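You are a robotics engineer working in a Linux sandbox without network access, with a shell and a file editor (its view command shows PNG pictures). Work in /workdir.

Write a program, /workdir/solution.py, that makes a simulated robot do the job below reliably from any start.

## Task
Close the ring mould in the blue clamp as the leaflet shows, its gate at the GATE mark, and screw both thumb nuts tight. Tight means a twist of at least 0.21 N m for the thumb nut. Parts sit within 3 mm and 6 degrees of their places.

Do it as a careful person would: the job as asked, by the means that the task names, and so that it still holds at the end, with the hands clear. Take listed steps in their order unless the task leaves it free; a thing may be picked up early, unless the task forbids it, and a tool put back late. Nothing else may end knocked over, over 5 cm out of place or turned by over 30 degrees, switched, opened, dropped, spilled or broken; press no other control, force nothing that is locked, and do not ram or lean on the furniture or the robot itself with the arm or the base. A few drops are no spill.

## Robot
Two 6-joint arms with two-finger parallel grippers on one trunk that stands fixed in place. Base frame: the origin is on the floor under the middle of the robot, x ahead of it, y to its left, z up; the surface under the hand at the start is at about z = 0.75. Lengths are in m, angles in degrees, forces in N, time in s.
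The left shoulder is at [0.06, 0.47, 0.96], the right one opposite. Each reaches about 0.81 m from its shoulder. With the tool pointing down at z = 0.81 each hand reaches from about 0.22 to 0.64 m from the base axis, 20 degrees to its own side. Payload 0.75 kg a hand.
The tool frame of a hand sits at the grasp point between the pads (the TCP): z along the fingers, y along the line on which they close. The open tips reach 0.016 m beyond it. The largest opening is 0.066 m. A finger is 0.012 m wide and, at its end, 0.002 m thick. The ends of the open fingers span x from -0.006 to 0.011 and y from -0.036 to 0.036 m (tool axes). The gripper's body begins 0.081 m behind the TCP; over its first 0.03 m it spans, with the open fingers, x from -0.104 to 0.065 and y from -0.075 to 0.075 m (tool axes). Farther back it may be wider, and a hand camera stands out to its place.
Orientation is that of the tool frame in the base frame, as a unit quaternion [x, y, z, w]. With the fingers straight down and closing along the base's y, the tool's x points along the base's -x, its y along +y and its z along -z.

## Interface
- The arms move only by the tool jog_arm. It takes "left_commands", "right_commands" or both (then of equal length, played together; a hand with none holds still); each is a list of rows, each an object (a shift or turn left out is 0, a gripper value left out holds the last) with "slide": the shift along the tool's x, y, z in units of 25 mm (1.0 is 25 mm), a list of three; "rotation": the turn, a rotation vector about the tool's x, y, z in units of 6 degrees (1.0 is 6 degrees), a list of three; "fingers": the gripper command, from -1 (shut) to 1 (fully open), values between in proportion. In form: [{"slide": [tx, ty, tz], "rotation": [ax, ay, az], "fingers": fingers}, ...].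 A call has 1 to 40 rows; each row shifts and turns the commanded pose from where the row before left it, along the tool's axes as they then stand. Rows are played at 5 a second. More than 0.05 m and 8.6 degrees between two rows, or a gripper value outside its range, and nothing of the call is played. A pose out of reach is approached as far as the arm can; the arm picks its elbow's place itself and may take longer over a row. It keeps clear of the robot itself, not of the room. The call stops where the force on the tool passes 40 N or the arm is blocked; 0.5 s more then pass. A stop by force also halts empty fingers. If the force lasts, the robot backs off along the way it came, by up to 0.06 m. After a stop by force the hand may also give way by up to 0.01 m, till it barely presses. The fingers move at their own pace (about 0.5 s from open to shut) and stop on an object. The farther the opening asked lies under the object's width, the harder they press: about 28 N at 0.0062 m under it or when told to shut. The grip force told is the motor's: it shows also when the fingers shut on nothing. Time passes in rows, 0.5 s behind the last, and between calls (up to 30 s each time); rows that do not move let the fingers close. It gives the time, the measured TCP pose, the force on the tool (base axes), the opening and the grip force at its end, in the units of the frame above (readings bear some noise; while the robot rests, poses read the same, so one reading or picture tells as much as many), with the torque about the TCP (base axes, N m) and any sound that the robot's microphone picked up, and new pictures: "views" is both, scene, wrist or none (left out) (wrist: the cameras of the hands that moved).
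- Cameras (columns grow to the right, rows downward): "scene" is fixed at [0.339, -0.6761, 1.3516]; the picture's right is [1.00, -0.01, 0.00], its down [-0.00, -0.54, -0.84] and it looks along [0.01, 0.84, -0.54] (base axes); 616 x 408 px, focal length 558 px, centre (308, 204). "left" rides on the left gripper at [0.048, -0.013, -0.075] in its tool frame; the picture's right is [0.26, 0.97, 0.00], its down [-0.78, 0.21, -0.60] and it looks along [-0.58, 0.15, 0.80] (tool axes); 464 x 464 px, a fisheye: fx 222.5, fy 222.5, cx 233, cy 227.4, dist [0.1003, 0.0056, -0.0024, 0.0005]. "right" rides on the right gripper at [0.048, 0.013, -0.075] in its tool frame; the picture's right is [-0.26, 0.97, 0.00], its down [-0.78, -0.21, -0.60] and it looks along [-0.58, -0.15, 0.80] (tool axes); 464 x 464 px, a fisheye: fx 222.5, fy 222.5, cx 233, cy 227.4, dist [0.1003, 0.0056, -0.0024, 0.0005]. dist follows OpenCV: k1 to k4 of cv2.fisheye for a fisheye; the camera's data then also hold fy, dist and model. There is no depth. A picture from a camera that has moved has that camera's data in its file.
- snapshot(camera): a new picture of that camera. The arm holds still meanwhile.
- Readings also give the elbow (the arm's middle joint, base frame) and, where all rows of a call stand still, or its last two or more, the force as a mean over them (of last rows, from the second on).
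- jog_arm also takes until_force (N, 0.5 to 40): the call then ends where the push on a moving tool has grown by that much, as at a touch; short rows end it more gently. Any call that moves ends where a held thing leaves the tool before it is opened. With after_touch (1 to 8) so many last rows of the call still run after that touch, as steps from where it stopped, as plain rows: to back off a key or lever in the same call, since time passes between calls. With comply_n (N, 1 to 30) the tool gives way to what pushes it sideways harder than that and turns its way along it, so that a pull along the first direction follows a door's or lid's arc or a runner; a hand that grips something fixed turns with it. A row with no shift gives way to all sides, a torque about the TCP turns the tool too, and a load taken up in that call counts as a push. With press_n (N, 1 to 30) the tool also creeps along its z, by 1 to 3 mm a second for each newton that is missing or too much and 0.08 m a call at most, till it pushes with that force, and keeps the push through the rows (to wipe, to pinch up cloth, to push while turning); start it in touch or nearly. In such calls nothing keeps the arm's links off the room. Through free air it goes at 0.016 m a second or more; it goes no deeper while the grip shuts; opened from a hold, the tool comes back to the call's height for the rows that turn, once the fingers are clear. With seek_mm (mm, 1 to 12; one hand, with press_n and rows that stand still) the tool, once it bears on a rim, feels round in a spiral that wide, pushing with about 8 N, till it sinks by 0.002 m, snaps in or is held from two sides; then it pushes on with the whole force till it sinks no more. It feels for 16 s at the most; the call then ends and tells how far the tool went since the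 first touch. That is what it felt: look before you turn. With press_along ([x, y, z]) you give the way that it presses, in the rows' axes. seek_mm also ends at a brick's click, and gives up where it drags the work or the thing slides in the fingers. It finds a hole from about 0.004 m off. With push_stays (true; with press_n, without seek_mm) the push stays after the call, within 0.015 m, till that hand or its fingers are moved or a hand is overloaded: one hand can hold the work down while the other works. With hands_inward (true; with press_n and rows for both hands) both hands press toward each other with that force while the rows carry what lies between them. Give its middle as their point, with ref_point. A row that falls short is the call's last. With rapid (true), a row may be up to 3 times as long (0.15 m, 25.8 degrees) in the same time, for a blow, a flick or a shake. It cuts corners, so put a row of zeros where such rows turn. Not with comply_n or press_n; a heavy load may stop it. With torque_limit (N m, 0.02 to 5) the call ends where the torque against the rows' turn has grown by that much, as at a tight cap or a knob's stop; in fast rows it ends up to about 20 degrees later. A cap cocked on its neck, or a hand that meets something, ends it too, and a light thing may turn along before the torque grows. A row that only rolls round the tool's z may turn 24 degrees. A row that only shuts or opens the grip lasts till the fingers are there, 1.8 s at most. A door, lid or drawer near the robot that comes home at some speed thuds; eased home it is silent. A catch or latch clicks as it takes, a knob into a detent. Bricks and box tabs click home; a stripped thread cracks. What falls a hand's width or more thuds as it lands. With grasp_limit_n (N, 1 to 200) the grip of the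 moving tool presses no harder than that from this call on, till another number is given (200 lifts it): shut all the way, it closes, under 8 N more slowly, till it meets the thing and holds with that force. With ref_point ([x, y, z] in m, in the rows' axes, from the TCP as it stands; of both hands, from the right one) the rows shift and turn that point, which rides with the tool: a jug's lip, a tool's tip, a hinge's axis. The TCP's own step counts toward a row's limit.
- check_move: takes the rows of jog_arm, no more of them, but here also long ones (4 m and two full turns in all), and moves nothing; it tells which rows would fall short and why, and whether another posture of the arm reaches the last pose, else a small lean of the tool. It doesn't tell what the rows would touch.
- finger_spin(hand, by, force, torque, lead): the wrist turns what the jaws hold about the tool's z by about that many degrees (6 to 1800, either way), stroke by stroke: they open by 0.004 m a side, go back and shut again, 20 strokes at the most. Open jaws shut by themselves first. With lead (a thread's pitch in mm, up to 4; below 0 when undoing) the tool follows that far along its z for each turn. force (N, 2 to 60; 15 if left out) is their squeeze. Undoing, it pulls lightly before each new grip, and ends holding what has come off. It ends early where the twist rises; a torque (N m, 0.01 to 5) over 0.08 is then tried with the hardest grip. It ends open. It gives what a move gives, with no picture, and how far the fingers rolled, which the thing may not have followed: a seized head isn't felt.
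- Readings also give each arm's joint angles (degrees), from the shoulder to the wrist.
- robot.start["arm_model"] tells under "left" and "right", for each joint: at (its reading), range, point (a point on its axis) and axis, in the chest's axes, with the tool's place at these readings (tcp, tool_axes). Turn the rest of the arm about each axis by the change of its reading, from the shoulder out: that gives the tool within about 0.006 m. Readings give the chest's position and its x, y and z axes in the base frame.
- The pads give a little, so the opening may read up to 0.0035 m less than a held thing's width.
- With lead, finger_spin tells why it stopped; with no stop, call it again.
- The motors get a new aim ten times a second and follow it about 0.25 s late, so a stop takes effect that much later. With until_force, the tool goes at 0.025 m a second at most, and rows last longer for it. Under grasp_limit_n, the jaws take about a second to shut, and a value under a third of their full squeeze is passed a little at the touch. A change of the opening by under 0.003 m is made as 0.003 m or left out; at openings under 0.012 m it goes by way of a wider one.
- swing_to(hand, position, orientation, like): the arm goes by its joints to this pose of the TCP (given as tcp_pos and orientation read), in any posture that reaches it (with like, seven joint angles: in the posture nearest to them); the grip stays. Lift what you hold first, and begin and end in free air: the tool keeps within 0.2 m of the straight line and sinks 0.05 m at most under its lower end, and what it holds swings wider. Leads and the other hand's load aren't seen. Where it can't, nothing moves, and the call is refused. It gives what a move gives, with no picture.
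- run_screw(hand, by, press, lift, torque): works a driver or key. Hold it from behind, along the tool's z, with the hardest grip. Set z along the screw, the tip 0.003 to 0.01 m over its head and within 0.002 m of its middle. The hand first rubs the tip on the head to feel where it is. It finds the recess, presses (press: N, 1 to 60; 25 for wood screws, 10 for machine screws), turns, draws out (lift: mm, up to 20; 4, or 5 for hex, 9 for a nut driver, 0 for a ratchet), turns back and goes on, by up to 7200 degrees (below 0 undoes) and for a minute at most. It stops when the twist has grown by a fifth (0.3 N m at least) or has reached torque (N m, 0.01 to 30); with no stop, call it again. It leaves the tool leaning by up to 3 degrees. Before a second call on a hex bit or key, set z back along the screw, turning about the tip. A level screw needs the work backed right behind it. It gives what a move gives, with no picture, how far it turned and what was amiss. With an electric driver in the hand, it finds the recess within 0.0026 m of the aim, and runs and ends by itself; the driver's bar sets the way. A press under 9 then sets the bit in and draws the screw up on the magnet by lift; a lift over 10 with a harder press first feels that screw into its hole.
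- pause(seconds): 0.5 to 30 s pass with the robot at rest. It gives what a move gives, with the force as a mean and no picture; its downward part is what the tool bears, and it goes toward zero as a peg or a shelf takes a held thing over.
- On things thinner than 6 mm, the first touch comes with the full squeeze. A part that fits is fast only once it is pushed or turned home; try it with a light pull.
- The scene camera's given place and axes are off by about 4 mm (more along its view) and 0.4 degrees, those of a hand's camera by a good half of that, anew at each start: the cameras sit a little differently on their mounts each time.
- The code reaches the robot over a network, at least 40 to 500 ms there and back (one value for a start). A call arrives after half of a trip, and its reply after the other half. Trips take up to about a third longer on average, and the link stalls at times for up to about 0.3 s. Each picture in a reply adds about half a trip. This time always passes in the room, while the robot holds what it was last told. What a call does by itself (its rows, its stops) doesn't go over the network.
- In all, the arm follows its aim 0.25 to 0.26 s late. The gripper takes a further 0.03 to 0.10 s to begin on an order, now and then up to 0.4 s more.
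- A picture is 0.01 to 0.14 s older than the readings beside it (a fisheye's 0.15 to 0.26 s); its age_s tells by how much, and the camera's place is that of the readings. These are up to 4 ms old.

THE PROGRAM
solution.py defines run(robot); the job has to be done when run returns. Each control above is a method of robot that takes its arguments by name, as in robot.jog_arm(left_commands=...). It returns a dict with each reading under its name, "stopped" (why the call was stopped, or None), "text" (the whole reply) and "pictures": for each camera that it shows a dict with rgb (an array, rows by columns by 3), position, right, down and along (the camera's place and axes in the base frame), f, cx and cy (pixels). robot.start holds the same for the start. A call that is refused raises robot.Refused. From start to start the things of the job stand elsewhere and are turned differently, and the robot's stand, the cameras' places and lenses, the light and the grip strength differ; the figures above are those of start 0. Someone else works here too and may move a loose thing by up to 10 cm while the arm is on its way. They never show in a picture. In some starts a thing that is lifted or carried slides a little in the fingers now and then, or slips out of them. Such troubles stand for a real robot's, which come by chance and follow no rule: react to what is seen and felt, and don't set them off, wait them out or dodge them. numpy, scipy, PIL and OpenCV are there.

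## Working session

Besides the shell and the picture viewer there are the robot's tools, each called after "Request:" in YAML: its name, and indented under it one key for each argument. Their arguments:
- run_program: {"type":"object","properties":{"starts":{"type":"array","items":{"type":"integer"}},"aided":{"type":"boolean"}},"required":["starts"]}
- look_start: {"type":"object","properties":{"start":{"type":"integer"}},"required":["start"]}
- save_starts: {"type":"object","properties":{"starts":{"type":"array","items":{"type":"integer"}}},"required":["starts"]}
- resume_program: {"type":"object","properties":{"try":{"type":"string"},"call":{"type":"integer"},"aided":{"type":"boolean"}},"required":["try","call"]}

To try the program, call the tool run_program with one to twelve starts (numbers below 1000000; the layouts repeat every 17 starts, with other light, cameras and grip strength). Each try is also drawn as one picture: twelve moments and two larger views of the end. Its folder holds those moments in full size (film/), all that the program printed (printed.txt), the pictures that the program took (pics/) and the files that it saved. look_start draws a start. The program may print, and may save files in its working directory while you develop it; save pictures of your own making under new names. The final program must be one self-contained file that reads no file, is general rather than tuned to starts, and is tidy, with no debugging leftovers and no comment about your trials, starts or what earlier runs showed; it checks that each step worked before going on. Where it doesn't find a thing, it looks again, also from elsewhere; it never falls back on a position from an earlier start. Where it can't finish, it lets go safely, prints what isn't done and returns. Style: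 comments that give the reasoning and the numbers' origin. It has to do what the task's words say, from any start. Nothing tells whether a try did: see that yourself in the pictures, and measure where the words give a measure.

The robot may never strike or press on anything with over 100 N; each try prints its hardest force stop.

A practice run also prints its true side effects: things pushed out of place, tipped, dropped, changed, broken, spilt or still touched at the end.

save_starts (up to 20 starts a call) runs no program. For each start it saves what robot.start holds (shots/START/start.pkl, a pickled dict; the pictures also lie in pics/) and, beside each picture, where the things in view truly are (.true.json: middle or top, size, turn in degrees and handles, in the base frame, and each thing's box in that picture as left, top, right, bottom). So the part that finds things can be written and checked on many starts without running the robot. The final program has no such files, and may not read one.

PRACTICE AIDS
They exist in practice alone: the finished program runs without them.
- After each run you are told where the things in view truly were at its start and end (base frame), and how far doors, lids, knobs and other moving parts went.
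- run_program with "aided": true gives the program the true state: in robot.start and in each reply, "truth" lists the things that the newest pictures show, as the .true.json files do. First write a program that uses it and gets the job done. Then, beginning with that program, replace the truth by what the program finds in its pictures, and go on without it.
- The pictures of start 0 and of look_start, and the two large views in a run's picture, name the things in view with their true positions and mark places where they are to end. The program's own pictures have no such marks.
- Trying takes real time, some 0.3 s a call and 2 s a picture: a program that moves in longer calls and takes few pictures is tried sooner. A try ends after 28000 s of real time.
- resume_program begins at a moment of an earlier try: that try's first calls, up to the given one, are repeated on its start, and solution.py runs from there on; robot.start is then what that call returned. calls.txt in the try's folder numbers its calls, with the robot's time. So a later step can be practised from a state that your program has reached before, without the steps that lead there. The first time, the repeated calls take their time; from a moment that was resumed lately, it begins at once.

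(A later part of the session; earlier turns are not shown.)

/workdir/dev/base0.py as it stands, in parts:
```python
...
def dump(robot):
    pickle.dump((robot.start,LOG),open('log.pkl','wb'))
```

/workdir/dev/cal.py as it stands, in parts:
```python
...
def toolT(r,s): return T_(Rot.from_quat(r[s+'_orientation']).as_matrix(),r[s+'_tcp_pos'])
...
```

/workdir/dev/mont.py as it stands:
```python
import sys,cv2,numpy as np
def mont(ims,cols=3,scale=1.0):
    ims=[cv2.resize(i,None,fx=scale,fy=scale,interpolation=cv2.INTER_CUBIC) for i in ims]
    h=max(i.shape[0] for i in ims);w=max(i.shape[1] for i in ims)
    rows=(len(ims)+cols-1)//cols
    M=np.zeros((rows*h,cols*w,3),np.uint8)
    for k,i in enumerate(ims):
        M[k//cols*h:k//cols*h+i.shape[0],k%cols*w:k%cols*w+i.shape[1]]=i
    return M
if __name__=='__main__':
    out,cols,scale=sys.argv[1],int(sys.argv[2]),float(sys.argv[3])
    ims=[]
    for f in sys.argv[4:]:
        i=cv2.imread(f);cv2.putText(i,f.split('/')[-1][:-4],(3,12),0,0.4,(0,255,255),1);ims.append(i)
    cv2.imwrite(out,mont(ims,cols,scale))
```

```bash
cd /workdir; cat > dev/core0.py <<'EOF'
import cv2
import numpy as np
from scipy.spatial import cKDTree
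from scipy.spatial.transform import Rotation
MM=1e-3; TABLE=0.75
inv=np.linalg.inv; norm=np.linalg.norm
def frame(p=(0,0,0),rot=(0,0,0)):
    T=np.eye(4);rot=np.asarray(rot,float)
    T[:3,:3]=rot if rot.ndim==2 else Rotation.from_rotvec(rot).as_matrix();T[:3,3]=p;return T
def carry(T,P): return np.asarray(P)@T[:3,:3].T+T[:3,3]
def rotvec(T): return Rotation.from_matrix(T[:3,:3]).as_rotvec()
class Box:
    def __init__(s,lx,ly,z0,z1,x=0,y=0):
        s.lo=np.array([x-lx/2,y-ly/2,z0])*MM;s.hi=np.array([x+lx/2,y+ly/2,z1])*MM
    def edges(s,eye,step):
        out=[];ends=(s.lo,s.hi)
        for a in range(3):
            b,c=(a+1)%3,(a+2)%3
            n=max(2,int((s.hi[a]-s.lo[a])/step))
            for i in (0,1):
                for j in (0,1):
                    fb=(eye[b]-ends[i][b])*(2*i-1)>0;fc=(eye[c]-ends[j][c])*(2*j-1)>0
                    if fb or fc:
                        P=np.empty((n,3));P[:,a]=s.lo[a]+(np.arange(n)+.5)/n*(s.hi[a]-s.lo[a]);P[:,b]=ends[i][b];P[:,c]=ends[j][c]
                        I=np.zeros(3);I[b]=1-2*i;I[c]=1-2*j
                        out.append((P,np.eye(3)[a],I,not(fb and fc)))
        return out
    def hides(s,eye,P):
        d=P-eye;d[abs(d)<1e-9]=1e-9
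        t=np.stack([(s.lo+2e-4-eye)/d,(s.hi-2e-4-eye)/d])
        a,b=t.min(0).max(1),t.max(0).min(1)
        return (a<b)&(a<1)&(b>0)
class Rod:
    def __init__(s,d,z0,z1,x=0,y=0):
        s.r=d/2*MM;s.z=np.array([z0,z1])*MM;s.c=np.array([x,y,0])*MM
    def edges(s,eye,step):
        n=max(12,int(2*np.pi*s.r/step));a=(np.arange(n)+.5)*2*np.pi/n
        U=np.c_[np.cos(a),np.sin(a),0*a];T=np.c_[-U[:,1],U[:,0],0*a];Z=np.array([0,0,1.])
        e=eye-s.c;front=U@e>s.r;out=[]
        for z,sg in zip(s.z,(-1,1)):
            face=(eye[2]-z)*sg>0
            for k,sil in ((front,not face),(~front&face,True)):
                if k.any(): out.append((s.c+s.r*U[k]+z*Z,T[k],-U[k]-sg*Z,sil))
        d=norm(e[:2])
        if d>s.r*1.05:
            n=max(2,int((s.z[1]-s.z[0])/step));z=s.z[0]+(np.arange(n)+.5)/n*(s.z[1]-s.z[0])
            for sg in (-1,1):
                a=np.arctan2(e[1],e[0])+sg*np.arccos(s.r/d);u=np.array([np.cos(a),np.sin(a),0])
                out.append((s.c+s.r*u+z[:,None]*Z,Z,-u,True))
        return out
    def hides(s,eye,P):
        d=P-eye;e=eye-s.c;A=(d[:,:2]**2).sum(1)+1e-12;B=d[:,:2]@e[:2]
        D=B*B-A*(e[:2]@e[:2]-(s.r-2e-4)**2);w=np.sqrt(np.maximum(D,0))
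        t=(s.z+[2e-4,-2e-4]-eye[2])[:,None]/np.where(abs(d[:,2])<1e-9,1e-9,d[:,2])
        a,b=np.maximum((-B-w)/A,t.min(0)),np.minimum((-B+w)/A,t.max(0))
        return (D>0)&(a<b)&(a<1)&(b>0)
class Rim:
    def __init__(s,d,z,x=0,y=0):
        s.r=d/2*MM;s.c=np.array([x,y,z])*MM
    def edges(s,eye,step):
        if eye[2]<s.c[2]: return []
        n=max(12,int(2*np.pi*s.r/step));a=(np.arange(n)+.5)*2*np.pi/n;U=np.c_[np.cos(a),np.sin(a),0*a]
        return [(s.c+s.r*U,np.c_[-U[:,1],U[:,0],0*a],U,False)]
    def hides(s,eye,P): return np.zeros(len(P),bool)
BLADE=np.array([[9.1,0,16.2],[-.3,0,16.2],[9.1,2.4,16.2],[-.3,2.4,16.2],[20.5,5.5,-38],[20.5,25,-38],[-24,6.5,-48],[-24,25,-48]])*MM
def hull_points(V):
    t=np.linspace(0,1,7)[:,None,None,None];return (V[None,:,None]*t+V[None,None]*(1-t)).reshape(-1,3)
a_=np.radians(np.arange(0,360,30))
BULGE=np.array([[26+11*np.cos(a),y,-48+11*np.sin(a)] for a in a_ for y in (5.5,26)])*MM
ROOT=np.array([[x,y,z] for x in (-24,32) for y in (6.5,30) for z in (-50,-75)])*MM
class View:
    def __init__(s,pic,T,mount=None,opening=0):
        s.pic=pic;s.T=T.copy();s.f=pic['f'];s.mount=mount
        rgb=pic['rgb'].astype(np.float32)
        s.free=np.ones(rgb.shape[:2],np.uint8)
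        if mount is not None:
            v,u=np.indices(rgb.shape[:2]);s.free[np.hypot(u-pic['cx'],v-pic['cy'])>255]=0;s.free[400:]=0
            for sg in (-1,1):
                for V in (BLADE,BULGE,ROOT):
                    uv=s.lens(carry(inv(mount),hull_points(V)*[1,sg,1]+[0,sg*opening/2,0]))
                    cv2.fillConvexPoly(s.free,cv2.convexHull(np.round(uv).astype(np.int32)),0)
        s.free=cv2.erode(s.free,np.ones((5,5),np.uint8),borderValue=0)
        soft=cv2.GaussianBlur(rgb,(0,0),1)
        grey=(s.free>0)&(np.ptp(soft,axis=2)<0.25*soft.max(2))&(soft.max(2)>70)
        rgb=rgb/np.median(soft[grey],axis=0).astype(np.float32)
        s.rgb=rgb
        r,g,b=np.moveaxis(rgb,2,0)
        s.feat=np.dstack([(r+g+b)/3,r-g,(r+g)/2-b]).astype(np.float32)
    def lens(s,P):
        p=s.pic;r=np.hypot(P[...,0],P[...,1])+1e-12
        if 'dist' in p:
            t=np.arctan2(r,P[...,2]);k=t*np.polyval([*p['dist'][::-1],1],t*t)/r
        else: k=1/np.maximum(P[...,2],1e-3)
        return np.stack([P[...,0]*k*p['f']+p['cx']-.5,P[...,1]*k*p.get('fy',p['f'])+p['cy']-.5],-1)
    def project(s,P): return s.lens(carry(inv(s.T),P))
    def sample(s,img,uv,mode=cv2.INTER_LINEAR):
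        uv=uv.astype(np.float32);return cv2.remap(img,uv[...,0],uv[...,1],mode)
class Part:
    def __init__(s,name,shapes,T,colour=None,blind=()):
        s.name,s.shapes,s.T,s.colour,s.blind=name,shapes,T,colour,list(blind)
def outline(view,part,others=()):
    eye=carry(inv(part.T),view.T[:3,3]);step=2.5*norm(eye)/view.f
    E=[(k,)+e for k,sh in enumerate(part.shapes) for e in sh.edges(eye,step)]
    P=np.vstack([e[1] for e in E]);T,I=(np.vstack([np.broadcast_to(e[c],e[1].shape) for e in E]) for c in (2,3))
    sil=np.concatenate([np.full(len(e[1]),e[4]) for e in E]);shape=np.concatenate([np.full(len(e[1]),e[0]) for e in E]);eid=np.concatenate([np.full(len(e[1]),i) for i,e in enumerate(E)])
    W=carry(part.T,P);uv=view.project(W)
    ok=view.sample(view.free,uv[None],cv2.INTER_NEAREST)[0]>0
    for o in {part,*others}:
        X=inv(o.T);e,Q=carry(X,view.T[:3,3]),carry(X,W)
        for sh in o.shapes+o.blind: ok&=~sh.hides(e,Q)
    t=view.project(carry(part.T,P+T*1e-4))-uv;n=np.c_[-t[:,1],t[:,0]];n/=norm(n,axis=1)[:,None]+1e-12
    n*=np.where(((view.project(carry(part.T,P+I*1e-4))-uv)*n).sum(1)>0,-1,1)[:,None]
    uv,n,P,sil,shape,eid=(a[ok] for a in (uv,n,P,sil,shape,eid))
    gap=np.full(len(uv),99.)
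    if len(uv):
        i,j=cKDTree(uv).query_pairs(5,output_type='ndarray').T
        k=(eid[i]!=eid[j])&(abs((n[i]*n[j]).sum(1))>0.7)&(sil[i]|sil[j]);i,j=i[k],j[k]
        d=abs(((uv[i]-uv[j])*n[i]).sum(1));np.minimum.at(gap,i,d);np.minimum.at(gap,j,d)
    return dict(P=P,uv=uv,n=n,sil=sil,shape=shape,gap=gap,eid=eid)
def find_edges(view,uv,n,reach):
    s=np.arange(-reach-1.5,reach+1.51,0.5);t=np.c_[-n[:,1],n[:,0]]
    xy=uv[:,None]+n[:,None]*s[None,:,None]
    prof=sum(view.sample(view.feat,xy+k*t[:,None],cv2.INTER_CUBIC) for k in (-1,0,1))/3
    g=norm(prof[:,4:]-prof[:,:-4],axis=2);s=s[3:-3]
    a,b,c=g[:,:-2],g[:,1:-1],g[:,2:]
    free=view.sample(view.free,xy[:,3:-3],cv2.INTER_NEAREST)>0
    score=np.minimum(b,0.5)*((b>=a)&(b>c)&free)*np.exp(-0.5*(s/reach)**2)
    k=score.argmax(1);i=np.arange(len(k));a,b,c=a[i,k],b[i,k],c[i,k]
    return s[k]+0.25*(a-c)/np.minimum(a-2*b+c,-1e-6),np.where(score[i,k]>0,b,0)
EOF
cat > dev/calpose.py <<'EOF'
import sys;sys.path.insert(0,'/workdir/dev')
import pickle
from core0 import *
from cal import camT,toolT,mont
from scipy.optimize import least_squares
np.set_printoptions(linewidth=200,suppress=True)
FX,MOUNT=pickle.load(open('/workdir/dev/fing.pkl','rb'))
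def load(st,run='005'):
    s,L=pickle.load(open(f'/workdir/runs/{run}_start{st}/log.pkl','rb'))
    T={t['name']:frame(t['centre'][:2]+[t['foot_top_z'][0]],[0,0,np.radians(t['yaw'])]) for t in s['truth']}
    return s,L,T
def mkview(st,l):
    side,r=l[1],l[4];M=MOUNT[st,side]
    return View(r['pictures'][side],toolT(r,side)@M,M,r[side+'_opening'])
def colour(view,name):
    c=cv2.GaussianBlur(view.rgb,(0,0),0.8);c=c/(c.sum(2,keepdims=True)+0.1);r,g,b=np.moveaxis(c,2,0)
    ramp=lambda x,a,b:np.clip((x-a)/(b-a),0,1)
    return {'blue':ramp(b-r,.05,.15),'pink':ramp(r-g,.05,.15)*ramp(b-g,-.03,0),'yellow':ramp(g-b,.12,.24),'wood':ramp(g-b,.05,.11)*ramp(r-g,0,.04)}[name].astype(np.float32)
def coarse(view,part):
    sh=part.shapes[0];z=part.T[2,3]+sh.hi[2];g=np.arange(-.14,.14,.002);X,Y=np.meshgrid(g,g)
    W=carry(part.T,np.dstack([X,Y,0*X+sh.hi[2]]));uv=view.project(W)
    m=(view.sample(colour(view,part.colour),uv)*2-1)*view.sample(view.free,uv,cv2.INTER_NEAREST)
    best=(-1e9,)
    for a in np.radians(np.arange(-8,9,2)):
        k=np.arange(-45,46)*.002;U,V=np.meshgrid(k,k);u,v=U*np.cos(a)+V*np.sin(a),V*np.cos(a)-U*np.sin(a)
        d=np.maximum(abs(u)-sh.hi[0],abs(v)-sh.hi[1]);K=np.where(d<0,1,np.where(d<.012,-1,0)).astype(np.float32)
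        S=cv2.filter2D(m,-1,K,borderType=cv2.BORDER_CONSTANT);i=np.unravel_index(S.argmax(),S.shape)
        if S[i]>best[0]: best=(S[i],X[i],Y[i],a)
    Tn=part.T@frame([best[1],best[2],0],[0,0,best[3]])
    view.T=part.T@inv(Tn)@view.T
def fitcam(view,parts,reaches=(8,6,4,3,2,2,2),others=()):
    T0=view.T.copy()
    for reach in reaches:
        A=[];R=[];Wt=[];O=[]
        for part in parts:
            o=outline(view,part,[*parts,*others])
            if not len(o['uv']): continue
            d,g=find_edges(view,o['uv'],o['n'],reach);W=carry(part.T,o['P'])
            a=np.stack([((view.project(W+e*1e-5)-o['uv'])*o['n']).sum(1)/1e-5 for e in np.eye(3)],1)
            w=(g>0.06)*np.minimum(g/0.25,1)*((o['gap']>3)|(reach>3))*(o['sil']|(reach<5))
            A.append(-np.c_[a,np.cross(W-view.T[:3,3],a)]);R.append(d);Wt.append(w);o.update(d=d,g=g,w=w,part=part);O.append(o)
        A,R,Wt=np.vstack(A),np.concatenate(R),np.concatenate(Wt);x=np.zeros(6)
        x0=np.r_[view.T[:3,3]-T0[:3,3],rotvec(view.T@inv(T0))];Pr=np.diag(1/np.array([.02]*3+[.1]*3)**2)
        for c in (reach,reach/2,reach/4,reach/4):
            w=Wt/(1+((R-A@x)/c)**2)**2/0.5**2;H=A.T@(A*w[:,None])+Pr;x=np.linalg.solve(H,A.T@(w*R)-Pr@x0)
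        view.T=frame(view.T[:3,3]+x[:3],Rotation.from_rotvec(x[3:]).as_matrix()@view.T[:3,:3])
    return O,np.sqrt(np.diag(inv(H))),np.median(abs(R[Wt>0])),np.mean((abs(R)<.7)&(Wt>0))
def draw(view,O,z=2):
    im=cv2.resize(view.pic['rgb'][:,:,::-1],None,fx=z,fy=z,interpolation=cv2.INTER_CUBIC)
    for c in cv2.findContours(view.free,cv2.RETR_LIST,cv2.CHAIN_APPROX_NONE)[0]: cv2.polylines(im,[c*z],True,(255,128,0))
    for o in O:
        for u,d,w in zip(o['uv'],o['d'],o['w']):
            cv2.circle(im,tuple(int(v) for v in (u+.5)*z),0 if z<3 else 1,(255,0,255) if w==0 else (0,255,0) if abs(d)<.5 else (0,0,255),-1)
    return im
def ortho(view,T,z,half,res=0.0002):
    X,Y=np.meshgrid(np.arange(-half[0],half[0],res),np.arange(half[1],-half[1],-res))
    uv=view.project(carry(T,np.dstack([X,Y,0*X+z])))
    return view.sample(view.pic['rgb'][:,:,::-1].astype(np.float32),uv,cv2.INTER_CUBIC),view.sample(view.free,uv,cv2.INTER_NEAREST)
if __name__=='__main__':
    ims=[]
    for st in [0,16,3]:
        s,L,T=load(st)
        clamp=Part('clamp',[Box(140,110,0,12)],T['mould clamp'],'blue',[Rod(10,12,76,x) for x in (-55,55)])
        for l in [l for l in L if l[0]=='roll' and l[1]=='left'][1:3]:
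            v=mkview(st,l);coarse(v,clamp);O,sd,mad,inl=fitcam(v,[clamp]);print(st,sd[:3]*1e3,np.degrees(sd[3:]),mad,inl)
            ims.append(draw(v,O)[:600,100:800])
    cv2.imwrite('/workdir/pics/m.png',mont(ims,3,0.8))
EOF
time python3 dev/calpose.py
```

```text
0 [0.74600649 0.68529117 0.31562755] [0.2011129  0.2109885  0.05971064] 0.09499446302652359 0.990521327014218
0 [0.8510232  0.57984408 0.23246132] [0.17196443 0.23183606 0.07931833] 0.1244800016283989 0.9739583333333334
16 [0.85778778 0.5517825  0.27561861] [0.16362019 0.25601879 0.05403209] 0.0692148208618164 1.0
16 [0.80233266 0.69198625 0.22961045] [0.20490859 0.23762912 0.05144117] 0.07123888283967972 1.0
3 [0.5610718  0.61227197 0.25272893] [0.16924187 0.17371625 0.04969073] 0.04936716519296169 1.0
3 [0.78197464 0.53478366 0.19742921] [0.15327809 0.22959099 0.05278262] 0.09972008317708969 1.0
real	0m1.015s
user	0m0.883s
sys	0m0.254s
```

View /workdir/pics/m.png

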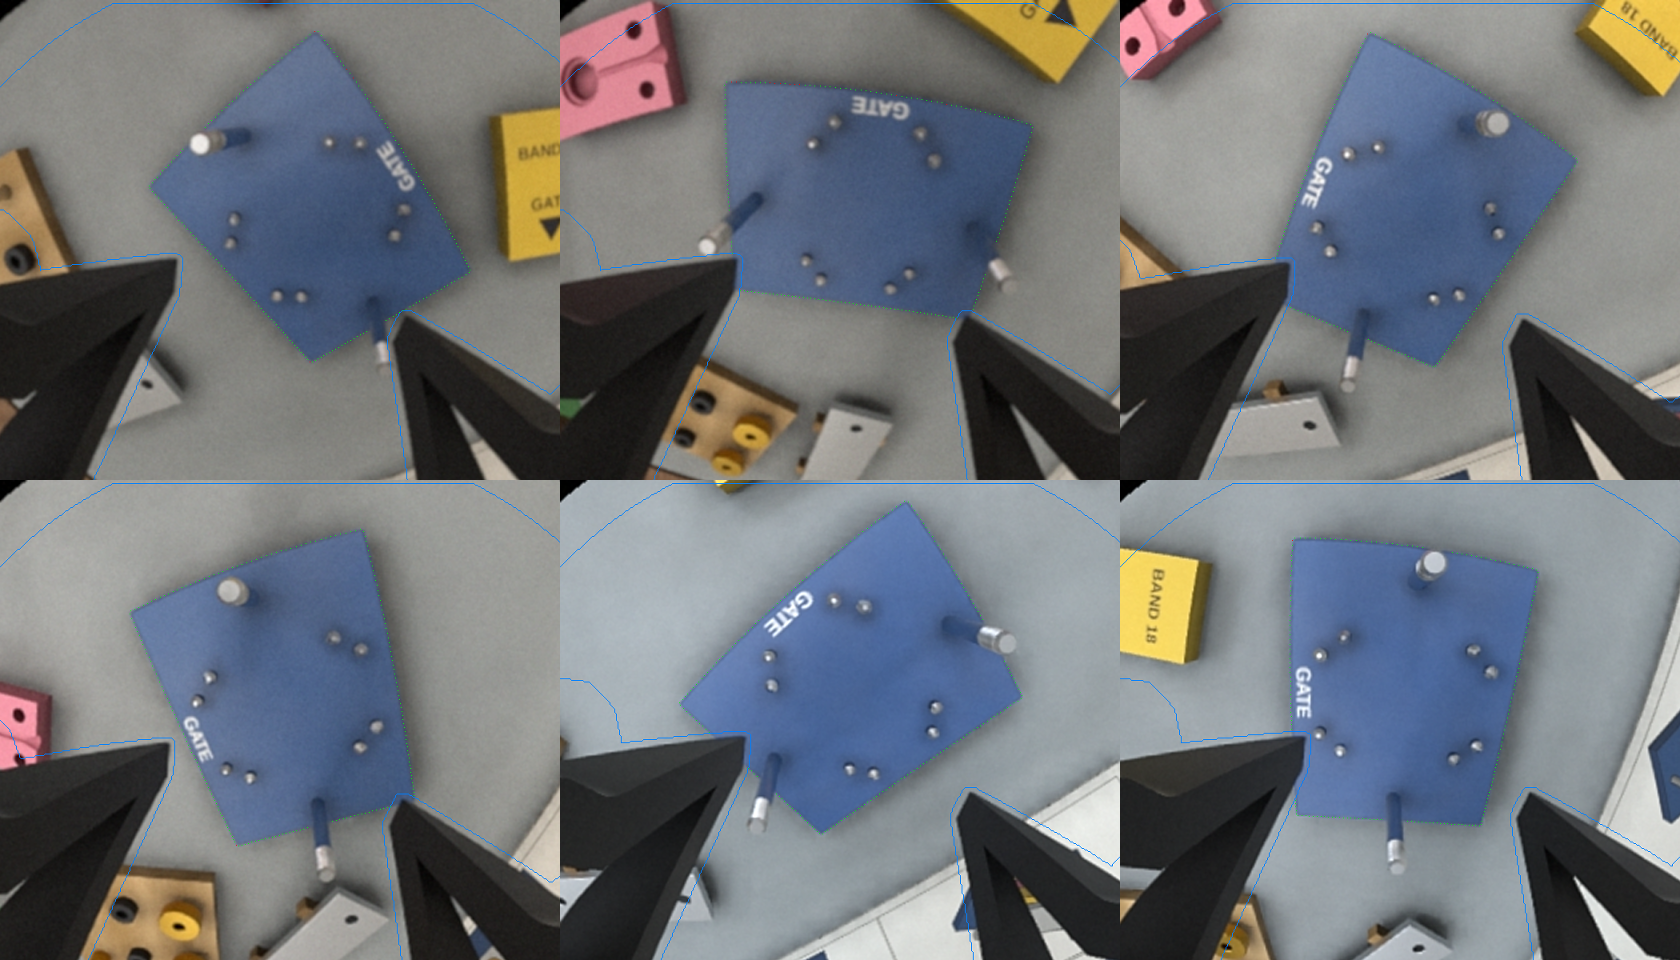

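```bash
cd /workdir; cat > dev/an1.py <<'EOF'
from calpose import *
D={}
for st in [0,16,3]:
    s,L,T=load(st)
    parts={'clamp':Part('clamp',[Box(140,110,0,12)],T['mould clamp'],'blue',[Rod(10,12,76,x) for x in (-55,55)]),
     'pink':Part('pink',[Box(48,73,0,16)],T['pink mould half'],'pink'),'yellow':Part('yellow',[Box(48,73,0,16)],T['yellow mould half'],'yellow'),
     'board':Part('board',[Box(120,130,0,12)],T['fittings board'],'wood',[Rod(31,12,28,x,42) for x in (-30,30)]+[Rod(19,12,32,40,-42)]+[Rod(9,12,26,x,-45) for x in (0,-40)])}
    for i,l in enumerate(L):
        if l[1] not in l[4].get('pictures',{}) or l[0]=='plate': continue
        n='board' if l[1]=='right' else l[0].split()[0] if 'mould' in l[0] else 'clamp'
        v=mkview(st,l);coarse(v,parts[n]);O,sd,mad,inl=fitcam(v,[parts[n]])
        Tt=v.T@inv(v.mount);Tr=toolT(l[4],l[1])
        D[st,i]=(n,l[0],l[1],v.T,parts[n].T,Tt,Tr,l[4][l[1]+'_joint angles'],sd,mad,inl,T_cmd:=frame(l[2],l[3]))
        if st==0 or (st==3 and l[0]!='step' and l[1]=='left'): print(st,l[0][:6],l[1][0],'dp',np.round((Tt-Tr)[:3,3]*1e3,1),'dr',np.round(np.degrees(rotvec(Tt@inv(Tr))),2),'%.2f %.2f'%(mad,inl))
pickle.dump(D,open('/workdir/dev/poses.pkl','wb'))
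EOF
cd dev; python3 an1.py
```

```text
0 finger l dp [ 0.4 -1.1  1.6] dr [-4.94  2.22  4.57] 0.12 0.99
0 finger l dp [-0.9 -0.8  1.2] dr [-4.91  1.75  4.55] 0.12 1.00
0 finger l dp [-0.6 -1.8  1.6] dr [-4.71  1.78  4.52] 0.15 0.99
0 finger l dp [-0.1 -8.5  1.1] dr [-2.18  1.78  4.43] 0.14 0.98
0 finger l dp [-0.4 -6.9  1.6] dr [-2.7   1.78  4.52] 0.14 0.97
0 finger l dp [-0.3 -0.9  1.5] dr [-4.94  1.92  4.72] 0.13 0.98
0 roll l dp [ 0.3 -0.9  1.6] dr [-4.79  1.82  5.15] 0.11 0.99
0 roll l dp [-0.4 -1.4  1.3] dr [-5.33  1.81  5.1 ] 0.09 0.99
0 roll l dp [-0.6 -1.3  1.5] dr [-5.59  2.51  5.04] 0.12 0.97
0 roll l dp [-1.8 -1.5  1.7] dr [-5.23  2.72  5.11] 0.15 0.99
0 roll l dp [-0.8 -1.3  1.8] dr [-5.49  2.34  5.13] 0.12 0.96
0 roll l dp [-0.3 -1.2  1.7] dr [-5.29  1.8   5.09] 0.08 0.99
0 roll l dp [ 0.2 -1.1  1.3] dr [-4.7  1.9  5.2] 0.10 1.00
0 roll l dp [-0.1 -0.8  1.3] dr [-4.02  1.81  5.23] 0.14 0.97
0 roll l dp [-0.5 -0.5  1.6] dr [-4.04  2.37  5.16] 0.17 0.95
0 roll l dp [ 0.2 -0.9  1.2] dr [-4.72  1.76  5.09] 0.12 1.00
0 shift l dp [ 0.3 -0.5  1.6] dr [-4.96  1.5   4.81] 0.12 1.00
0 shift l dp [ 0.6 -1.   2.2] dr [-4.65  1.22  5.3 ] 0.09 0.97
0 shift l dp [ 0.2 -0.8  1.4] dr [-4.8   1.58  5.93] 0.08 0.45
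0 shift l dp [-1.5 -1.5  1.4] dr [-4.36  1.99  5.2 ] 0.08 0.56
0 shift l dp [ 0.3 -0.5  2. ] dr [-5.04  2.04  3.47] 0.17 0.95
0 shift l dp [-0.8 -0.9  2.2] dr [-5.02  1.49  3.38] 0.13 0.97
0 shift l dp [-0.1 -0.9  1.3] dr [-4.71  1.64  5.19] 0.10 1.00
0 lean l dp [1.8 1.8 2.8] dr [-5.55  2.03  5.62] 0.10 1.00
0 lean l dp [5.1 6.2 3.9] dr [-5.17  1.83  6.3 ] 0.09 0.60
0 lean l dp [-0.6 -1.4  1.5] dr [-5.28  1.81  5.06] 0.09 0.99
0 lean l dp [-2.5  1.3 -3.2] dr [-4.24  2.37  4.71] 0.13 0.99
0 lean l dp [-1.  -2.2  0.6] dr [-5.15  1.94  4.51] 0.12 0.99
0 lean l dp [ 0.1 -1.2  1.4] dr [-4.64  1.82  5.1 ] 0.11 1.00
0 step l dp [ 0.3 -1.1  1.4] dr [-4.67  1.91  5.1 ] 0.12 1.00
0 step l dp [ 0.1 -0.7  1.3] dr [-4.94  1.81  5.05] 0.11 1.00
0 step l dp [ 0.  -1.2  1.4] dr [-4.74  1.78  5.08] 0.10 1.00
0 step l dp [-0.1 -0.8  1.4] dr [-4.91  1.65  5.06] 0.13 1.00
0 step l dp [ 0.  -0.7  1.6] dr [-5.    1.8   5.02] 0.13 0.99
0 step l dp [ 0.1 -0.9  1.5] dr [-4.78  1.62  5.02] 0.12 1.00
0 step l dp [ 0.2 -0.6  1.7] dr [-4.91  1.74  5.02] 0.13 1.00
0 step l dp [-0.2 -0.8  1.5] dr [-4.76  1.69  5.03] 0.13 1.00
0 step l dp [-0.1 -1.2  1.4] dr [-4.75  1.72  4.98] 0.09 1.00
0 step l dp [ 0.  -1.   1.4] dr [-4.92  1.71  4.9 ] 0.12 1.00
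0 step l dp [-0.2 -0.9  1.4] dr [-4.89  1.81  4.84] 0.12 0.99
0 step l dp [ 0.2 -1.   1.5] dr [-4.87  1.9   4.76] 0.11 1.00
0 step l dp [-0.1 -0.8  1.6] dr [-4.9   1.82  4.79] 0.12 0.99
0 step l dp [ 0.1 -1.2  1.4] dr [-4.65  1.83  4.88] 0.12 1.00
0 step l dp [-0.  -1.1  1.6] dr [-4.73  1.82  4.98] 0.12 1.00
0 step l dp [ 0.  -0.8  1.6] dr [-4.8   1.63  5.01] 0.12 1.00
0 step l dp [ 0.  -1.   1.4] dr [-4.79  1.88  5.01] 0.11 1.00
0 step l dp [-0.4 -1.   1.4] dr [-4.83  1.69  4.93] 0.13 1.00
0 step l dp [-0.2 -1.1  1.4] dr [-4.79  1.77  4.99] 0.11 0.99
0 step l dp [ 0.  -0.7  1.5] dr [-4.91  1.83  4.87] 0.13 1.00
0 step l dp [-0.1 -0.9  1.5] dr [-4.86  1.8   4.84] 0.12 0.99
0 step l dp [-0.1 -1.2  1.5] dr [-4.78  1.8   4.91] 0.13 1.00
0 step l dp [ 0.1 -1.1  1.5] dr [-4.79  1.89  4.93] 0.12 1.00
0 step l dp [ 0.6 -1.1  1.6] dr [-4.85  1.95  4.91] 0.13 0.98
0 pink m l dp [-2.2 -1.8  0.7] dr [-3.5   1.66  6.23] 0.07 0.97
0 pink m l dp [-0.8 -0.7  1.3] dr [-3.64  1.42  6.56] 0.08 0.96
0 pink m l dp [-2.1 -2.1  1.7] dr [-3.9   2.25  6.64] 0.06 0.46
0 pink m l dp [-1.5  0.3  1.1] dr [-2.88  1.89  6.84] 0.06 0.46
0 yellow l dp [0.6 0.5 0.7] dr [-5.16  0.2   6.34] 0.05 1.00
0 yellow l dp [1.3 1.2 1.2] dr [-5.    0.22  6.61] 0.07 1.00
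0 yellow l dp [ 0.5 -0.9  1.7] dr [-4.99  1.09  6.91] 0.05 0.49
0 yellow l dp [0.3 1.9 1.1] dr [-4.09  0.79  7.02] 0.06 1.00
0 finger r dp [ 3.2 -4.  -0. ] dr [-1.44 -0.22 -2.62] 0.06 0.99
0 finger r dp [ 3.3 -4.   0. ] dr [-1.48 -0.24 -2.6 ] 0.06 0.99
0 finger r dp [ 3.8 -3.4 -0. ] dr [-1.74 -0.12 -2.57] 0.06 1.00
0 finger r dp [ 4.  -2.6 -0. ] dr [-2.03  0.07 -2.57] 0.06 0.99
0 finger r dp [ 4.2 -3.2 -0. ] dr [-1.79  0.12 -2.56] 0.05 1.00
0 finger r dp [ 4.1 -3.5 -0.1] dr [-1.68  0.18 -2.55] 0.05 1.00
0 roll r dp [ 3.3 -4.4  0.3] dr [-1.31 -0.08 -2.57] 0.07 0.99
0 roll r dp [ 3.2 -3.7  0.1] dr [-1.01  0.1  -2.47] 0.06 1.00
0 roll r dp [ 2.4 -3.5 -0.1] dr [-0.9   0.27 -2.4 ] 0.07 1.00
0 roll r dp [ 1.8 -3.4  0.1] dr [-1.09  0.75 -2.6 ] 0.06 1.00
0 roll r dp [ 2.2 -3.4 -0. ] dr [-0.85  0.27 -2.41] 0.07 0.99
0 roll r dp [ 3.2 -3.6 -0.1] dr [-1.02  0.11 -2.43] 0.07 1.00
0 roll r dp [ 3.2 -4.   0.1] dr [-1.62 -0.11 -2.39] 0.07 1.00
0 roll r dp [ 3.  -5.2  0. ] dr [-1.51  0.08 -2.56] 0.06 0.99
0 roll r dp [ 2.4 -5.3  0.2] dr [-1.9   0.42 -2.46] 0.08 0.98
0 roll r dp [ 3.3 -4.   0.2] dr [-1.65 -0.09 -2.43] 0.06 1.00
0 shift r dp [ 1.3 -3.6  0.1] dr [-1.71 -0.62 -2.37] 0.19 0.64
0 shift r dp [ 3.3 -4.2  0.1] dr [-1.27  0.04 -2.37] 0.05 0.98
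0 shift r dp [ 3.  -4.4  0.2] dr [-1.05  0.04 -2.43] 0.05 1.00
0 shift r dp [ 2.7 -4.5 -0.2] dr [-1.33  0.05 -2.38] 0.05 1.00
3 finger l dp [ 1.9 -6.2 -2.6] dr [ 2.72 -4.35 -0.91] 0.07 0.50
3 finger l dp [ 1.6 -6.1 -2.6] dr [ 2.67 -4.51 -0.89] 0.06 0.49
3 finger l dp [ 1.5 -5.7 -2.7] dr [ 2.54 -4.63 -0.94] 0.07 0.99
3 finger l dp [ 1.8 -5.6 -2.5] dr [ 2.45 -4.48 -0.89] 0.08 0.43
3 finger l dp [ 1.6 -5.4 -2.6] dr [ 2.46 -4.57 -1.01] 0.16 0.93
3 finger l dp [ 1.1 -5.7 -2.5] dr [ 2.38 -4.74 -0.89] 0.08 1.00
3 roll l dp [ 1.8 -6.  -2.7] dr [ 2.52 -4.49 -1.26] 0.08 1.00
3 roll l dp [ 1.4 -6.8 -2.8] dr [ 2.15 -4.31 -1.3 ] 0.05 1.00
3 roll l dp [ 0.8 -7.4 -2.6] dr [ 2.18 -3.92 -1.3 ] 0.10 1.00
3 roll l dp [ 0.3 -7.5 -2.6] dr [ 2.48 -3.51 -1.48] 0.08 1.00
3 roll l dp [ 0.9 -7.2 -2.8] dr [ 2.21 -3.86 -1.37] 0.08 1.00
3 roll l dp [ 1.4 -6.9 -2.9] dr [ 2.12 -4.29 -1.25] 0.05 1.00
3 roll l dp [ 1.5 -5.9 -2.8] dr [ 2.53 -4.58 -1.28] 0.06 1.00
3 roll l dp [ 1.5 -5.6 -2.5] dr [ 2.81 -4.28 -1.34] 0.05 1.00
3 roll l dp [ 1.  -5.3 -2.6] dr [ 3.   -3.96 -1.27] 0.10 0.92
3 roll l dp [ 1.7 -6.1 -2.8] dr [ 2.58 -4.37 -1.36] 0.06 1.00
3 shift l dp [ 1.  -5.7 -2.7] dr [ 2.64 -4.7  -1.03] 0.06 1.00
3 shift l dp [ 1.3 -5.3 -1.9] dr [ 3.14 -4.21 -1.53] 0.07 0.98
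3 shift l dp [-4.  -6.  -2.4] dr [ 2.54 -6.03 -2.13] 0.11 0.66
3 shift l dp [-6.2 -7.6 -4.1] dr [ 2.36 -7.17 -1.36] 0.11 0.73
3 shift l dp [ 0.8 -5.2 -2.3] dr [ 2.26 -4.72  0.15] 0.08 0.96
3 shift l dp [-0.3 -5.1 -2.1] dr [ 2.69 -4.88  0.16] 0.10 0.97
3 shift l dp [ 1.6 -6.3 -2.9] dr [ 2.64 -4.53 -1.47] 0.06 1.00
3 lean l dp [-0.4 -8.1 -1.6] dr [ 1.8  -4.05 -1.98] 0.04 0.57
3 lean l dp [-3.3 -9.9 -0.8] dr [ 1.31 -3.54 -2.62] 0.04 0.62
3 lean l dp [ 1.2 -6.8 -2.5] dr [ 2.29 -4.39 -1.26] 0.06 1.00
3 lean l dp [ 2.4 -8.9  1.2] dr [ 2.47 -4.48 -1.79] 0.06 1.00
3 lean l dp [ 1.9 -6.5 -3.6] dr [ 2.42 -4.4  -0.68] 0.07 1.00
3 lean l dp [ 1.5 -6.2 -2.9] dr [ 2.55 -4.52 -1.28] 0.06 1.00
3 pink m l dp [ 3.2 -2.9 -1. ] dr [ 2.37 -3.27 -3.19] 0.04 0.46
3 pink m l dp [ 2.9 -4.3 -1. ] dr [ 2.27 -3.12 -3.33] 0.07 0.70
3 pink m l dp [ 1.5 -5.7 -1.2] dr [ 1.66 -3.12 -3.57] 0.05 0.96
3 pink m l dp [ 2.1 -3.  -0.6] dr [ 2.71 -2.9  -3.54] 0.05 0.46
3 yellow l dp [ 2.4 -6.3 -2.2] dr [ 1.46 -4.21 -3.35] 0.05 1.00
3 yellow l dp [ 1.6 -7.4 -2.3] dr [ 1.43 -4.04 -3.72] 0.04 0.49
3 yellow l dp [ 0.3 -8.6 -2.4] dr [ 0.7  -3.65 -3.69] 0.04 1.00
3 yellow l dp [ 1.2 -5.8 -2.2] dr [ 1.55 -3.89 -3.87] 0.07 0.87
```

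```bash
cd /workdir/dev; cat > kin0.py <<'EOF'
from core0 import *
J6=[0,1,3,4,5,6]
class Chain:
    def __init__(s,start,side):
        m=start['arm_model'][side];s.q0=np.radians(m['at'])[J6];chest=np.array(start['chest position'])
        s.pt=np.array(m['point'])[J6]+chest;s.ax=np.array(m['axis'])[J6];s.ax/=norm(s.ax,axis=1)[:,None]
        s.T0=frame(m['tcp']+chest,Rotation.from_matrix(np.array(m['tool_axes']).T).as_matrix())
    def fk(s,q):
        T=np.eye(4);A=[];Pt=[]
        for a,p,d in zip(s.ax,s.pt,q-s.q0):
            A.append(T[:3,:3]@a);Pt.append(carry(T,p));R=Rotation.from_rotvec(a*d).as_matrix();T=T@frame(p-R@p,R)
        T=T@s.T0;A=np.array(A);s.Pt=np.array(Pt);s.A=A
        return T,np.r_[np.cross(A,T[:3,3]-np.array(Pt)).T,A.T]
    def joints(s,r,side):
        from cal import toolT
        q0=np.radians(r[side+'_joint angles'])[J6];Tr=toolT(r,side);T,J=s.fk(q0)
        w=np.r_[[1/5e-5]*3,[1/6e-4]*3];e=gap(Tr,T)
        return q0+np.linalg.lstsq(np.r_[J*w[:,None],np.eye(6)/5e-4],np.r_[e*w,np.zeros(6)],rcond=None)[0]
def gap(A,B): return np.r_[A[:3,3]-B[:3,3],rotvec(A@inv(B))]
EOF
cat > an2.py <<'EOF'
from calpose import *
from kin0 import *
D=pickle.load(open('poses.pkl','rb'))
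U=np.array([1e3]*3+[57.3]*3)
for st in [0,16,3]:
    s,L,T=load(st)
    for side in ['left','right']:
        C=Chain(s,side);K=[k for k in D if k[0]==st and D[k][2]==side and D[k][8][3:5].max()<np.radians(.45) and D[k][9]<0.135]
        Q=[C.joints(L[k[1]][4],side) for k in K]
        e=np.array([gap(D[k][6],C.fk(q)[0])*U for k,q in zip(K,Q)]);print(st,side,len(K),'fk vs reading',np.round(abs(e).max(0),2))
        names=sorted({D[k][0] for k in K})
        def res(x,pr=True):
            out=[]
            for k,q in zip(K,Q):
                i=names.index(D[k][0]);o=x[18+3*i:21+3*i];To=D[k][4]
                Tt=To@frame([o[0],o[1],0],[0,0,o[2]])@inv(To)@D[k][5]
                C.fk(q);lever=np.array([np.cross(C.fk(q)[0][:3,3]*.5+C.Pt[-1]*.5-C.Pt[j],[0,0,-1])@C.A[j] for j in range(6)])
                Tm=C.fk(q+x[:6]+x[12:18]*lever)[0]@frame(x[6:9],x[9:12])
                out.append(gap(Tt,Tm)*U/[.3,.3,.2,.15,.15,.08])
            out=np.array(out)
            if not pr: return out*[.3,.3,.2,.15,.15,.08]
            return np.r_[out.ravel(),x[:6]/.1,x[6:9]/.002,x[9:12]/.01,x[12:18]/FL,x[18:]/np.tile([.0004,.0004,.006],len(names))]
        for FL in [1e-5,.05]:
            x=least_squares(res,np.zeros(18+3*len(names)),loss='soft_l1',x_scale=1e-3,max_nfev=12).x;r=res(x,False)
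            print('  off',np.round(np.degrees(x[:6]),2),'mount',np.round(x[6:12]*U,2),'flex',np.round(np.degrees(x[12:18]),1),'\n     rms',np.round(1.48*np.median(abs(r),0),2),'p90',np.round(np.percentile(abs(r),90,axis=0),2))
EOF
time python3 an2.py
```

```text
0 left 45 fk vs reading [0.05 0.05 0.03 0.07 0.1  0.08]
  off [-0.63 -0.04 -0.01  0.98 -0.    0.87] mount [-0.63 -0.35 -1.04  0.43  0.31 -0.87] flex [ 0. -0. -0.  0. -0. -0.] 
     rms [0.19 0.18 0.15 5.47 1.23 2.44] p90 [1.19 0.56 0.29 4.46 1.23 3.09]
  off [-0.53 -0.16 -0.05  2.15 -0.22  0.85] mount [-1.2   0.09  0.74  1.21  0.68 -0.84] flex [ 0.  -0.1 -0.   0.  -0.  -0. ] 
     rms [0.18 0.31 0.13 2.61 0.18 2.57] p90 [0.82 0.82 0.35 3.02 0.7  2.76]
0 right 14 fk vs reading [0.03 0.03 0.03 0.07 0.07 0.07]
  off [-0.6   0.1   0.16 -0.01  0.19  0.55] mount [-0.9   0.07 -1.75  0.14 -0.1   0.55] flex [-0.  0.  0. -0.  0.  0.] 
     rms [0.12 0.23 0.11 1.27 0.32 0.34] p90 [0.22 0.57 0.21 1.16 0.45 0.35]
  off [-0.6   0.1   0.16 -0.01  0.18  0.55] mount [-0.9   0.06 -1.88  0.14 -0.1   0.55] flex [0. 0. 0. 0. 0. 0.] 
     rms [0.12 0.22 0.11 1.26 0.33 0.35] p90 [0.22 0.57 0.21 1.15 0.45 0.35]
16 left 55 fk vs reading [0.08 0.08 0.06 0.08 0.08 0.07]
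  off [ 0.38  0.46 -0.69 -1.19  0.74  0.53] mount [-1.03  0.04 -0.32  0.1  -0.46 -0.01] flex [-0. -0.  0. -0.  0. -0.] 
     rms [0.19 0.16 0.16 0.07 0.06 0.04] p90 [0.53 0.34 0.4  0.16 0.25 0.09]
  off [ 0.39  0.89 -1.22 -1.19  0.7   0.52] mount [-1.08  0.07 -0.67  0.1  -0.46 -0.01] flex [ 0.  -0.8  1.9 -0.6 -1.3 -0. ] 
     rms [0.18 0.16 0.15 0.07 0.07 0.04] p90 [0.5  0.32 0.34 0.14 0.26 0.09]
16 right 16 fk vs reading [0.04 0.04 0.04 0.11 0.06 0.05]
  off [-0.43  0.01  0.02  0.28  0.03  0.54] mount [-0.93 -0.02 -0.9   0.   -0.12  0.53] flex [ 0.  0.  0.  0.  0. -0.] 
     rms [0.17 0.28 0.19 0.23 0.17 0.25] p90 [0.71 1.35 0.21 0.52 0.34 0.19]
  off [-0.43  0.01  0.02  0.28  0.03  0.54] mount [-0.93 -0.03 -0.92 -0.   -0.12  0.53] flex [ 0.  0.  0.  0.  0. -0.] 
     rms [0.17 0.28 0.19 0.23 0.17 0.25] p90 [0.71 1.35 0.21 0.52 0.34 0.19]
3 left 52 fk vs reading [0.08 0.06 0.03 0.09 0.13 0.06]
  off [ 0.36  0.02 -0.12 -0.28 -0.13 -0.27] mount [-1.08 -0.05  3.   -0.14 -0.13  0.27] flex [ 0. -0. -0. -0.  0.  0.] 
     rms [0.19 0.73 0.2  3.4  6.07 0.17] p90 [0.93 1.38 0.76 2.43 4.25 1.26]
  off [ 0.34  0.02 -0.11 -0.26 -0.12 -0.25] mount [-1.07  0.36  2.88 -0.13 -0.12  0.25] flex [-0.  0. -0.  0.  0.  0.] 
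     rms [0.26 1.08 0.2  3.42 6.13 0.28] p90 [0.89 1.46 0.75 2.45 4.29 1.19]
3 right 15 fk vs reading [0.02 0.05 0.04 0.09 0.07 0.06]
  off [ 0.73 -0.31 -0.46 -0.96 -0.78 -0.16] mount [-0.89  0.11  6.75  0.1  -0.78 -0.15] flex [-0. -0. -0. -0.  0. -0.] 
     rms [0.12 0.35 0.27 0.24 0.38 0.03] p90 [0.3  1.12 0.6  0.42 0.52 0.07]
  off [ 0.73 -0.28 -0.43 -0.98 -0.76 -0.15] mount [-0.89  0.11  6.93  0.08 -0.77 -0.15] flex [-0.  -0.1 -0.1 -0.   0.   0. ] 
     rms [0.12 0.34 0.28 0.25 0.38 0.02] p90 [0.31 1.14 0.61 0.4  0.51 0.07]
real	1m54.196s
user	1m56.415s
sys	0m0.154s
```

```bash
cd /workdir/dev; cat > an2.py <<'EOF'
from calpose import *
from kin0 import *
D=pickle.load(open('poses.pkl','rb'))
U=np.array([1e3]*3+[57.3]*3);SD=np.array([.3,.3,.2,.15,.15,.08])
for st in [0,16,3]:
    s,L,T=load(st)
    for side in ['left','right']:
        C=Chain(s,side);K=[k for k in D if k[0]==st and D[k][2]==side and D[k][8][3:5].max()<np.radians(.45) and D[k][9]<0.135]
        Q=[C.joints(L[k[1]][4],side) for k in K];print(st,side,len(K))
        names=sorted({D[k][0] for k in K})
        for FL in [1e-5,.05]:
          x=np.zeros(18+3*len(names));pr=np.r_[[.1]*6,[.002]*3,[.01]*3,[FL]*6,np.tile([.0004,.0004,.006],len(names))]
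          for it in range(8):
            A=[];R=[]
            for k,q in zip(K,Q):
                i=names.index(D[k][0]);o=x[18+3*i:21+3*i];To=D[k][4]
                Tt=To@frame([o[0],o[1],0],[0,0,o[2]])@inv(To)@D[k][5]
                T1=C.fk(q)[0];lever=(np.cross(T1[:3,3]*.5+C.Pt[-1]*.5-C.Pt,[0,0,-1])*C.A).sum(1)
                Tm,J=C.fk(q+x[:6]+x[12:18]*lever);Tm=Tm@frame(x[6:9],x[9:12])
                a=np.zeros((6,len(x)));a[:,:6]=J;a[:,12:18]=J*lever;a[:3,6:9]=a[3:,9:12]=Tm[:3,:3]
                a[:3,18+3*i:20+3*i]=-To[:3,:2];a[:3,20+3*i]=-np.cross([0,0,1],Tt[:3,3]-To[:3,3]);a[5,20+3*i]=-1
                A.append(a*(U/SD)[:,None]);R.append(gap(Tt,Tm)*U/SD)
            R=np.array(R);w=np.repeat(1/np.sqrt(1+(R**2).mean(1)/4),6) if it>1 else np.ones(R.size)
            x+=np.linalg.lstsq(np.r_[np.vstack(A)*w[:,None],np.diag(1/pr)],np.r_[R.ravel()*w,-x/pr],rcond=None)[0]
          r=R*SD
          print('  off',np.round(np.degrees(x[:6]),2),'mount',np.round(x[6:12]*U,2),'flex',np.round(np.degrees(x[12:18]),1),'\n     rms',np.round(1.48*np.median(abs(r),0),2),'p90',np.round(np.percentile(abs(r),90,axis=0),2))
        if side=='left' and st!=3:
            for k,rr in zip(K,r):
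                if abs(rr/SD).max()>2.5: print('      ',k,D[k][1],np.round(rr,2))
EOF
time python3 an2.py
```

```text
0 left 45
  off [-1.83 -1.    1.61  5.45 -2.07  1.42] mount [-0.82 -0.07  0.36  0.04 -0.65 -0.01] flex [-0.  0. -0.  0. -0.  0.] 
     rms [0.19 0.26 0.14 0.1  0.09 0.04] p90 [0.45 0.54 0.31 0.18 0.16 0.08]
  off [-1.85 -1.75  2.07  5.44 -1.9   1.42] mount [-0.78 -0.12  1.56  0.05 -0.65 -0.01] flex [ 0.   1.3 -1.9  2.2  0.4  0. ] 
     rms [0.18 0.23 0.11 0.1  0.09 0.04] p90 [0.41 0.57 0.25 0.18 0.17 0.08]
       (0, 36) shift [-1.43 -0.62 -0.07  0.07 -0.23  0.07]
       (0, 110) pink mould half [-0.5  -0.78  0.37  0.29 -0.15 -0.02]
0 right 14
  off [-0.3   0.38 -0.65 -0.6   1.52  2.71] mount [-0.97  0.11 -0.24  0.05 -0.46  0.03] flex [-0. -0. -0. -0.  0.  0.] 
     rms [0.15 0.28 0.17 0.11 0.08 0.04] p90 [0.21 0.31 0.29 0.28 0.1  0.08]
  off [-0.3   1.25 -0.99 -0.6   1.35  2.71] mount [-0.96  0.09 -1.84  0.04 -0.47  0.03] flex [ 0.  -1.4  1.2 -0.   0.2  0. ] 
     rms [0.18 0.26 0.14 0.08 0.08 0.04] p90 [0.22 0.22 0.18 0.27 0.11 0.08]
16 left 55
  off [ 0.38  0.45 -0.68 -1.19  0.77  0.54] mount [-0.97 -0.02 -0.32  0.11 -0.47 -0.01] flex [ 0. -0.  0. -0.  0. -0.] 
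     rms [0.19 0.18 0.17 0.07 0.06 0.05] p90 [0.48 0.41 0.38 0.16 0.25 0.09]
  off [ 0.38  0.82 -1.19 -1.19  0.71  0.53] mount [-1.02  0.02 -0.59  0.11 -0.46 -0.01] flex [ 0.  -0.7  1.9 -0.7 -1.2 -0. ] 
     rms [0.16 0.17 0.16 0.07 0.06 0.04] p90 [0.45 0.39 0.33 0.14 0.25 0.09]
       (16, 16) roll [ 0.77 -0.12  0.14 -0.01  0.34 -0.09]
       (16, 26) roll [ 1.38 -0.04  0.33 -0.14  0.58  0.14]
       (16, 36) shift [-6.61 -4.51 -1.2   1.34 -2.11  0.12]
       (16, 50) lean [ 0.91 -0.45  0.2   0.11  0.39  0.2 ]
       (16, 108) pink mould half [ 0.22 -0.06  1.01 -0.26  0.14  0.  ]
       (16, 110) pink mould half [ 0.11 -0.42  1.48 -0.14  0.04  0.01]
       (16, 118) yellow mould half [ 0.31 -0.12 -0.42 -0.05  0.43 -0.01]
16 right 16
  off [-0.29  0.1  -0.32  0.38  0.57  2.58] mount [-0.94 -0.08 -0.1  -0.05 -0.47  0.03] flex [-0.  0. -0.  0. -0.  0.] 
     rms [0.23 0.18 0.12 0.12 0.06 0.03] p90 [0.29 0.68 0.19 0.34 0.14 0.06]
  off [-0.29 -0.4   0.01  0.38  0.61  2.58] mount [-0.95 -0.08  0.48 -0.04 -0.46  0.03] flex [ 0.   0.8 -1.1  0.2 -0.1  0. ] 
     rms [0.23 0.19 0.11 0.13 0.05 0.03] p90 [0.28 0.64 0.19 0.34 0.14 0.06]
3 left 52
  off [ 2.21  0.22  0.4  -4.74 -2.17  1.62] mount [-0.84  0.22 -0.74  0.09 -0.54 -0.02] flex [ 0.  0.  0.  0. -0. -0.] 
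     rms [0.23 0.23 0.16 0.07 0.07 0.04] p90 [0.6  0.53 0.64 0.2  0.23 0.06]
  off [ 2.23 -0.56  0.53 -4.73 -2.    1.6 ] mount [-0.86  0.19  1.24  0.09 -0.53 -0.02] flex [ 0.   1.  -0.2  2.4 -0.5 -0. ] 
     rms [0.21 0.23 0.18 0.07 0.07 0.04] p90 [0.52 0.6  0.77 0.19 0.21 0.06]
3 right 15
  off [ 1.27 -0.37  1.02 -1.47 -2.39  0.2 ] mount [-0.83 -0.02  0.28  0.03 -0.52  0.  ] flex [ 0.  0. -0. -0. -0.  0.] 
     rms [0.33 0.21 0.34 0.1  0.08 0.02] p90 [0.61 0.63 0.38 0.3  0.1  0.08]
  off [ 1.27 -1.95  1.77 -1.46 -2.26  0.2 ] mount [-0.84 -0.02  1.74  0.04 -0.51  0.  ] flex [-0.   2.8 -2.6 -0.  -0.2  0. ] 
     rms [0.34 0.18 0.18 0.1  0.08 0.02] p90 [0.62 0.56 0.29 0.3  0.09 0.08]
real	0m1.581s
user	0m1.925s
sys	0m0.154s
```

```bash
cd /workdir
cd dev; cat > an3.py <<'EOF'
from calpose import *
D=pickle.load(open('poses.pkl','rb'))
logs={st:load(st) for st in [0,16,3]}
def avg(name,z,half,res,pick=lambda k:True):
    S=0;N=0
    for k,d in D.items():
        if d[0]==name and d[8][3:5].max()<np.radians(.6) and d[9]<.13 and d[1] not in('step','fingers') and pick(k):
            v=mkview(k[0],logs[k[0]][1][k[1]]);v.T=d[3];im,fr=ortho(v,d[4],z,half,res);S=S+im*fr[...,None];N=N+fr[...,None].astype(float)
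    im=np.clip(S/np.maximum(N,1)*1.25,0,255).astype(np.uint8)
    for x in np.arange(-70,71,10):
        for y in np.arange(-70,71,10):
            cv2.drawMarker(im,(int(round((x*MM+half[0])/res)),int(round((half[1]-y*MM)/res))),(0,255,255) if x and y else (0,0,255),cv2.MARKER_CROSS,5)
    return im
cv2.imwrite('../pics/m.png',mont([avg('clamp',.014,(.075,.07),.0002),avg('clamp',.076,(.075,.07),.0002),avg('pink',.016,(.0375,.04),.0001)[50:750],avg('board',.026,(.075,.07),.0002)],2))
EOF
python3 an3.py
```

```text
(no output)
```

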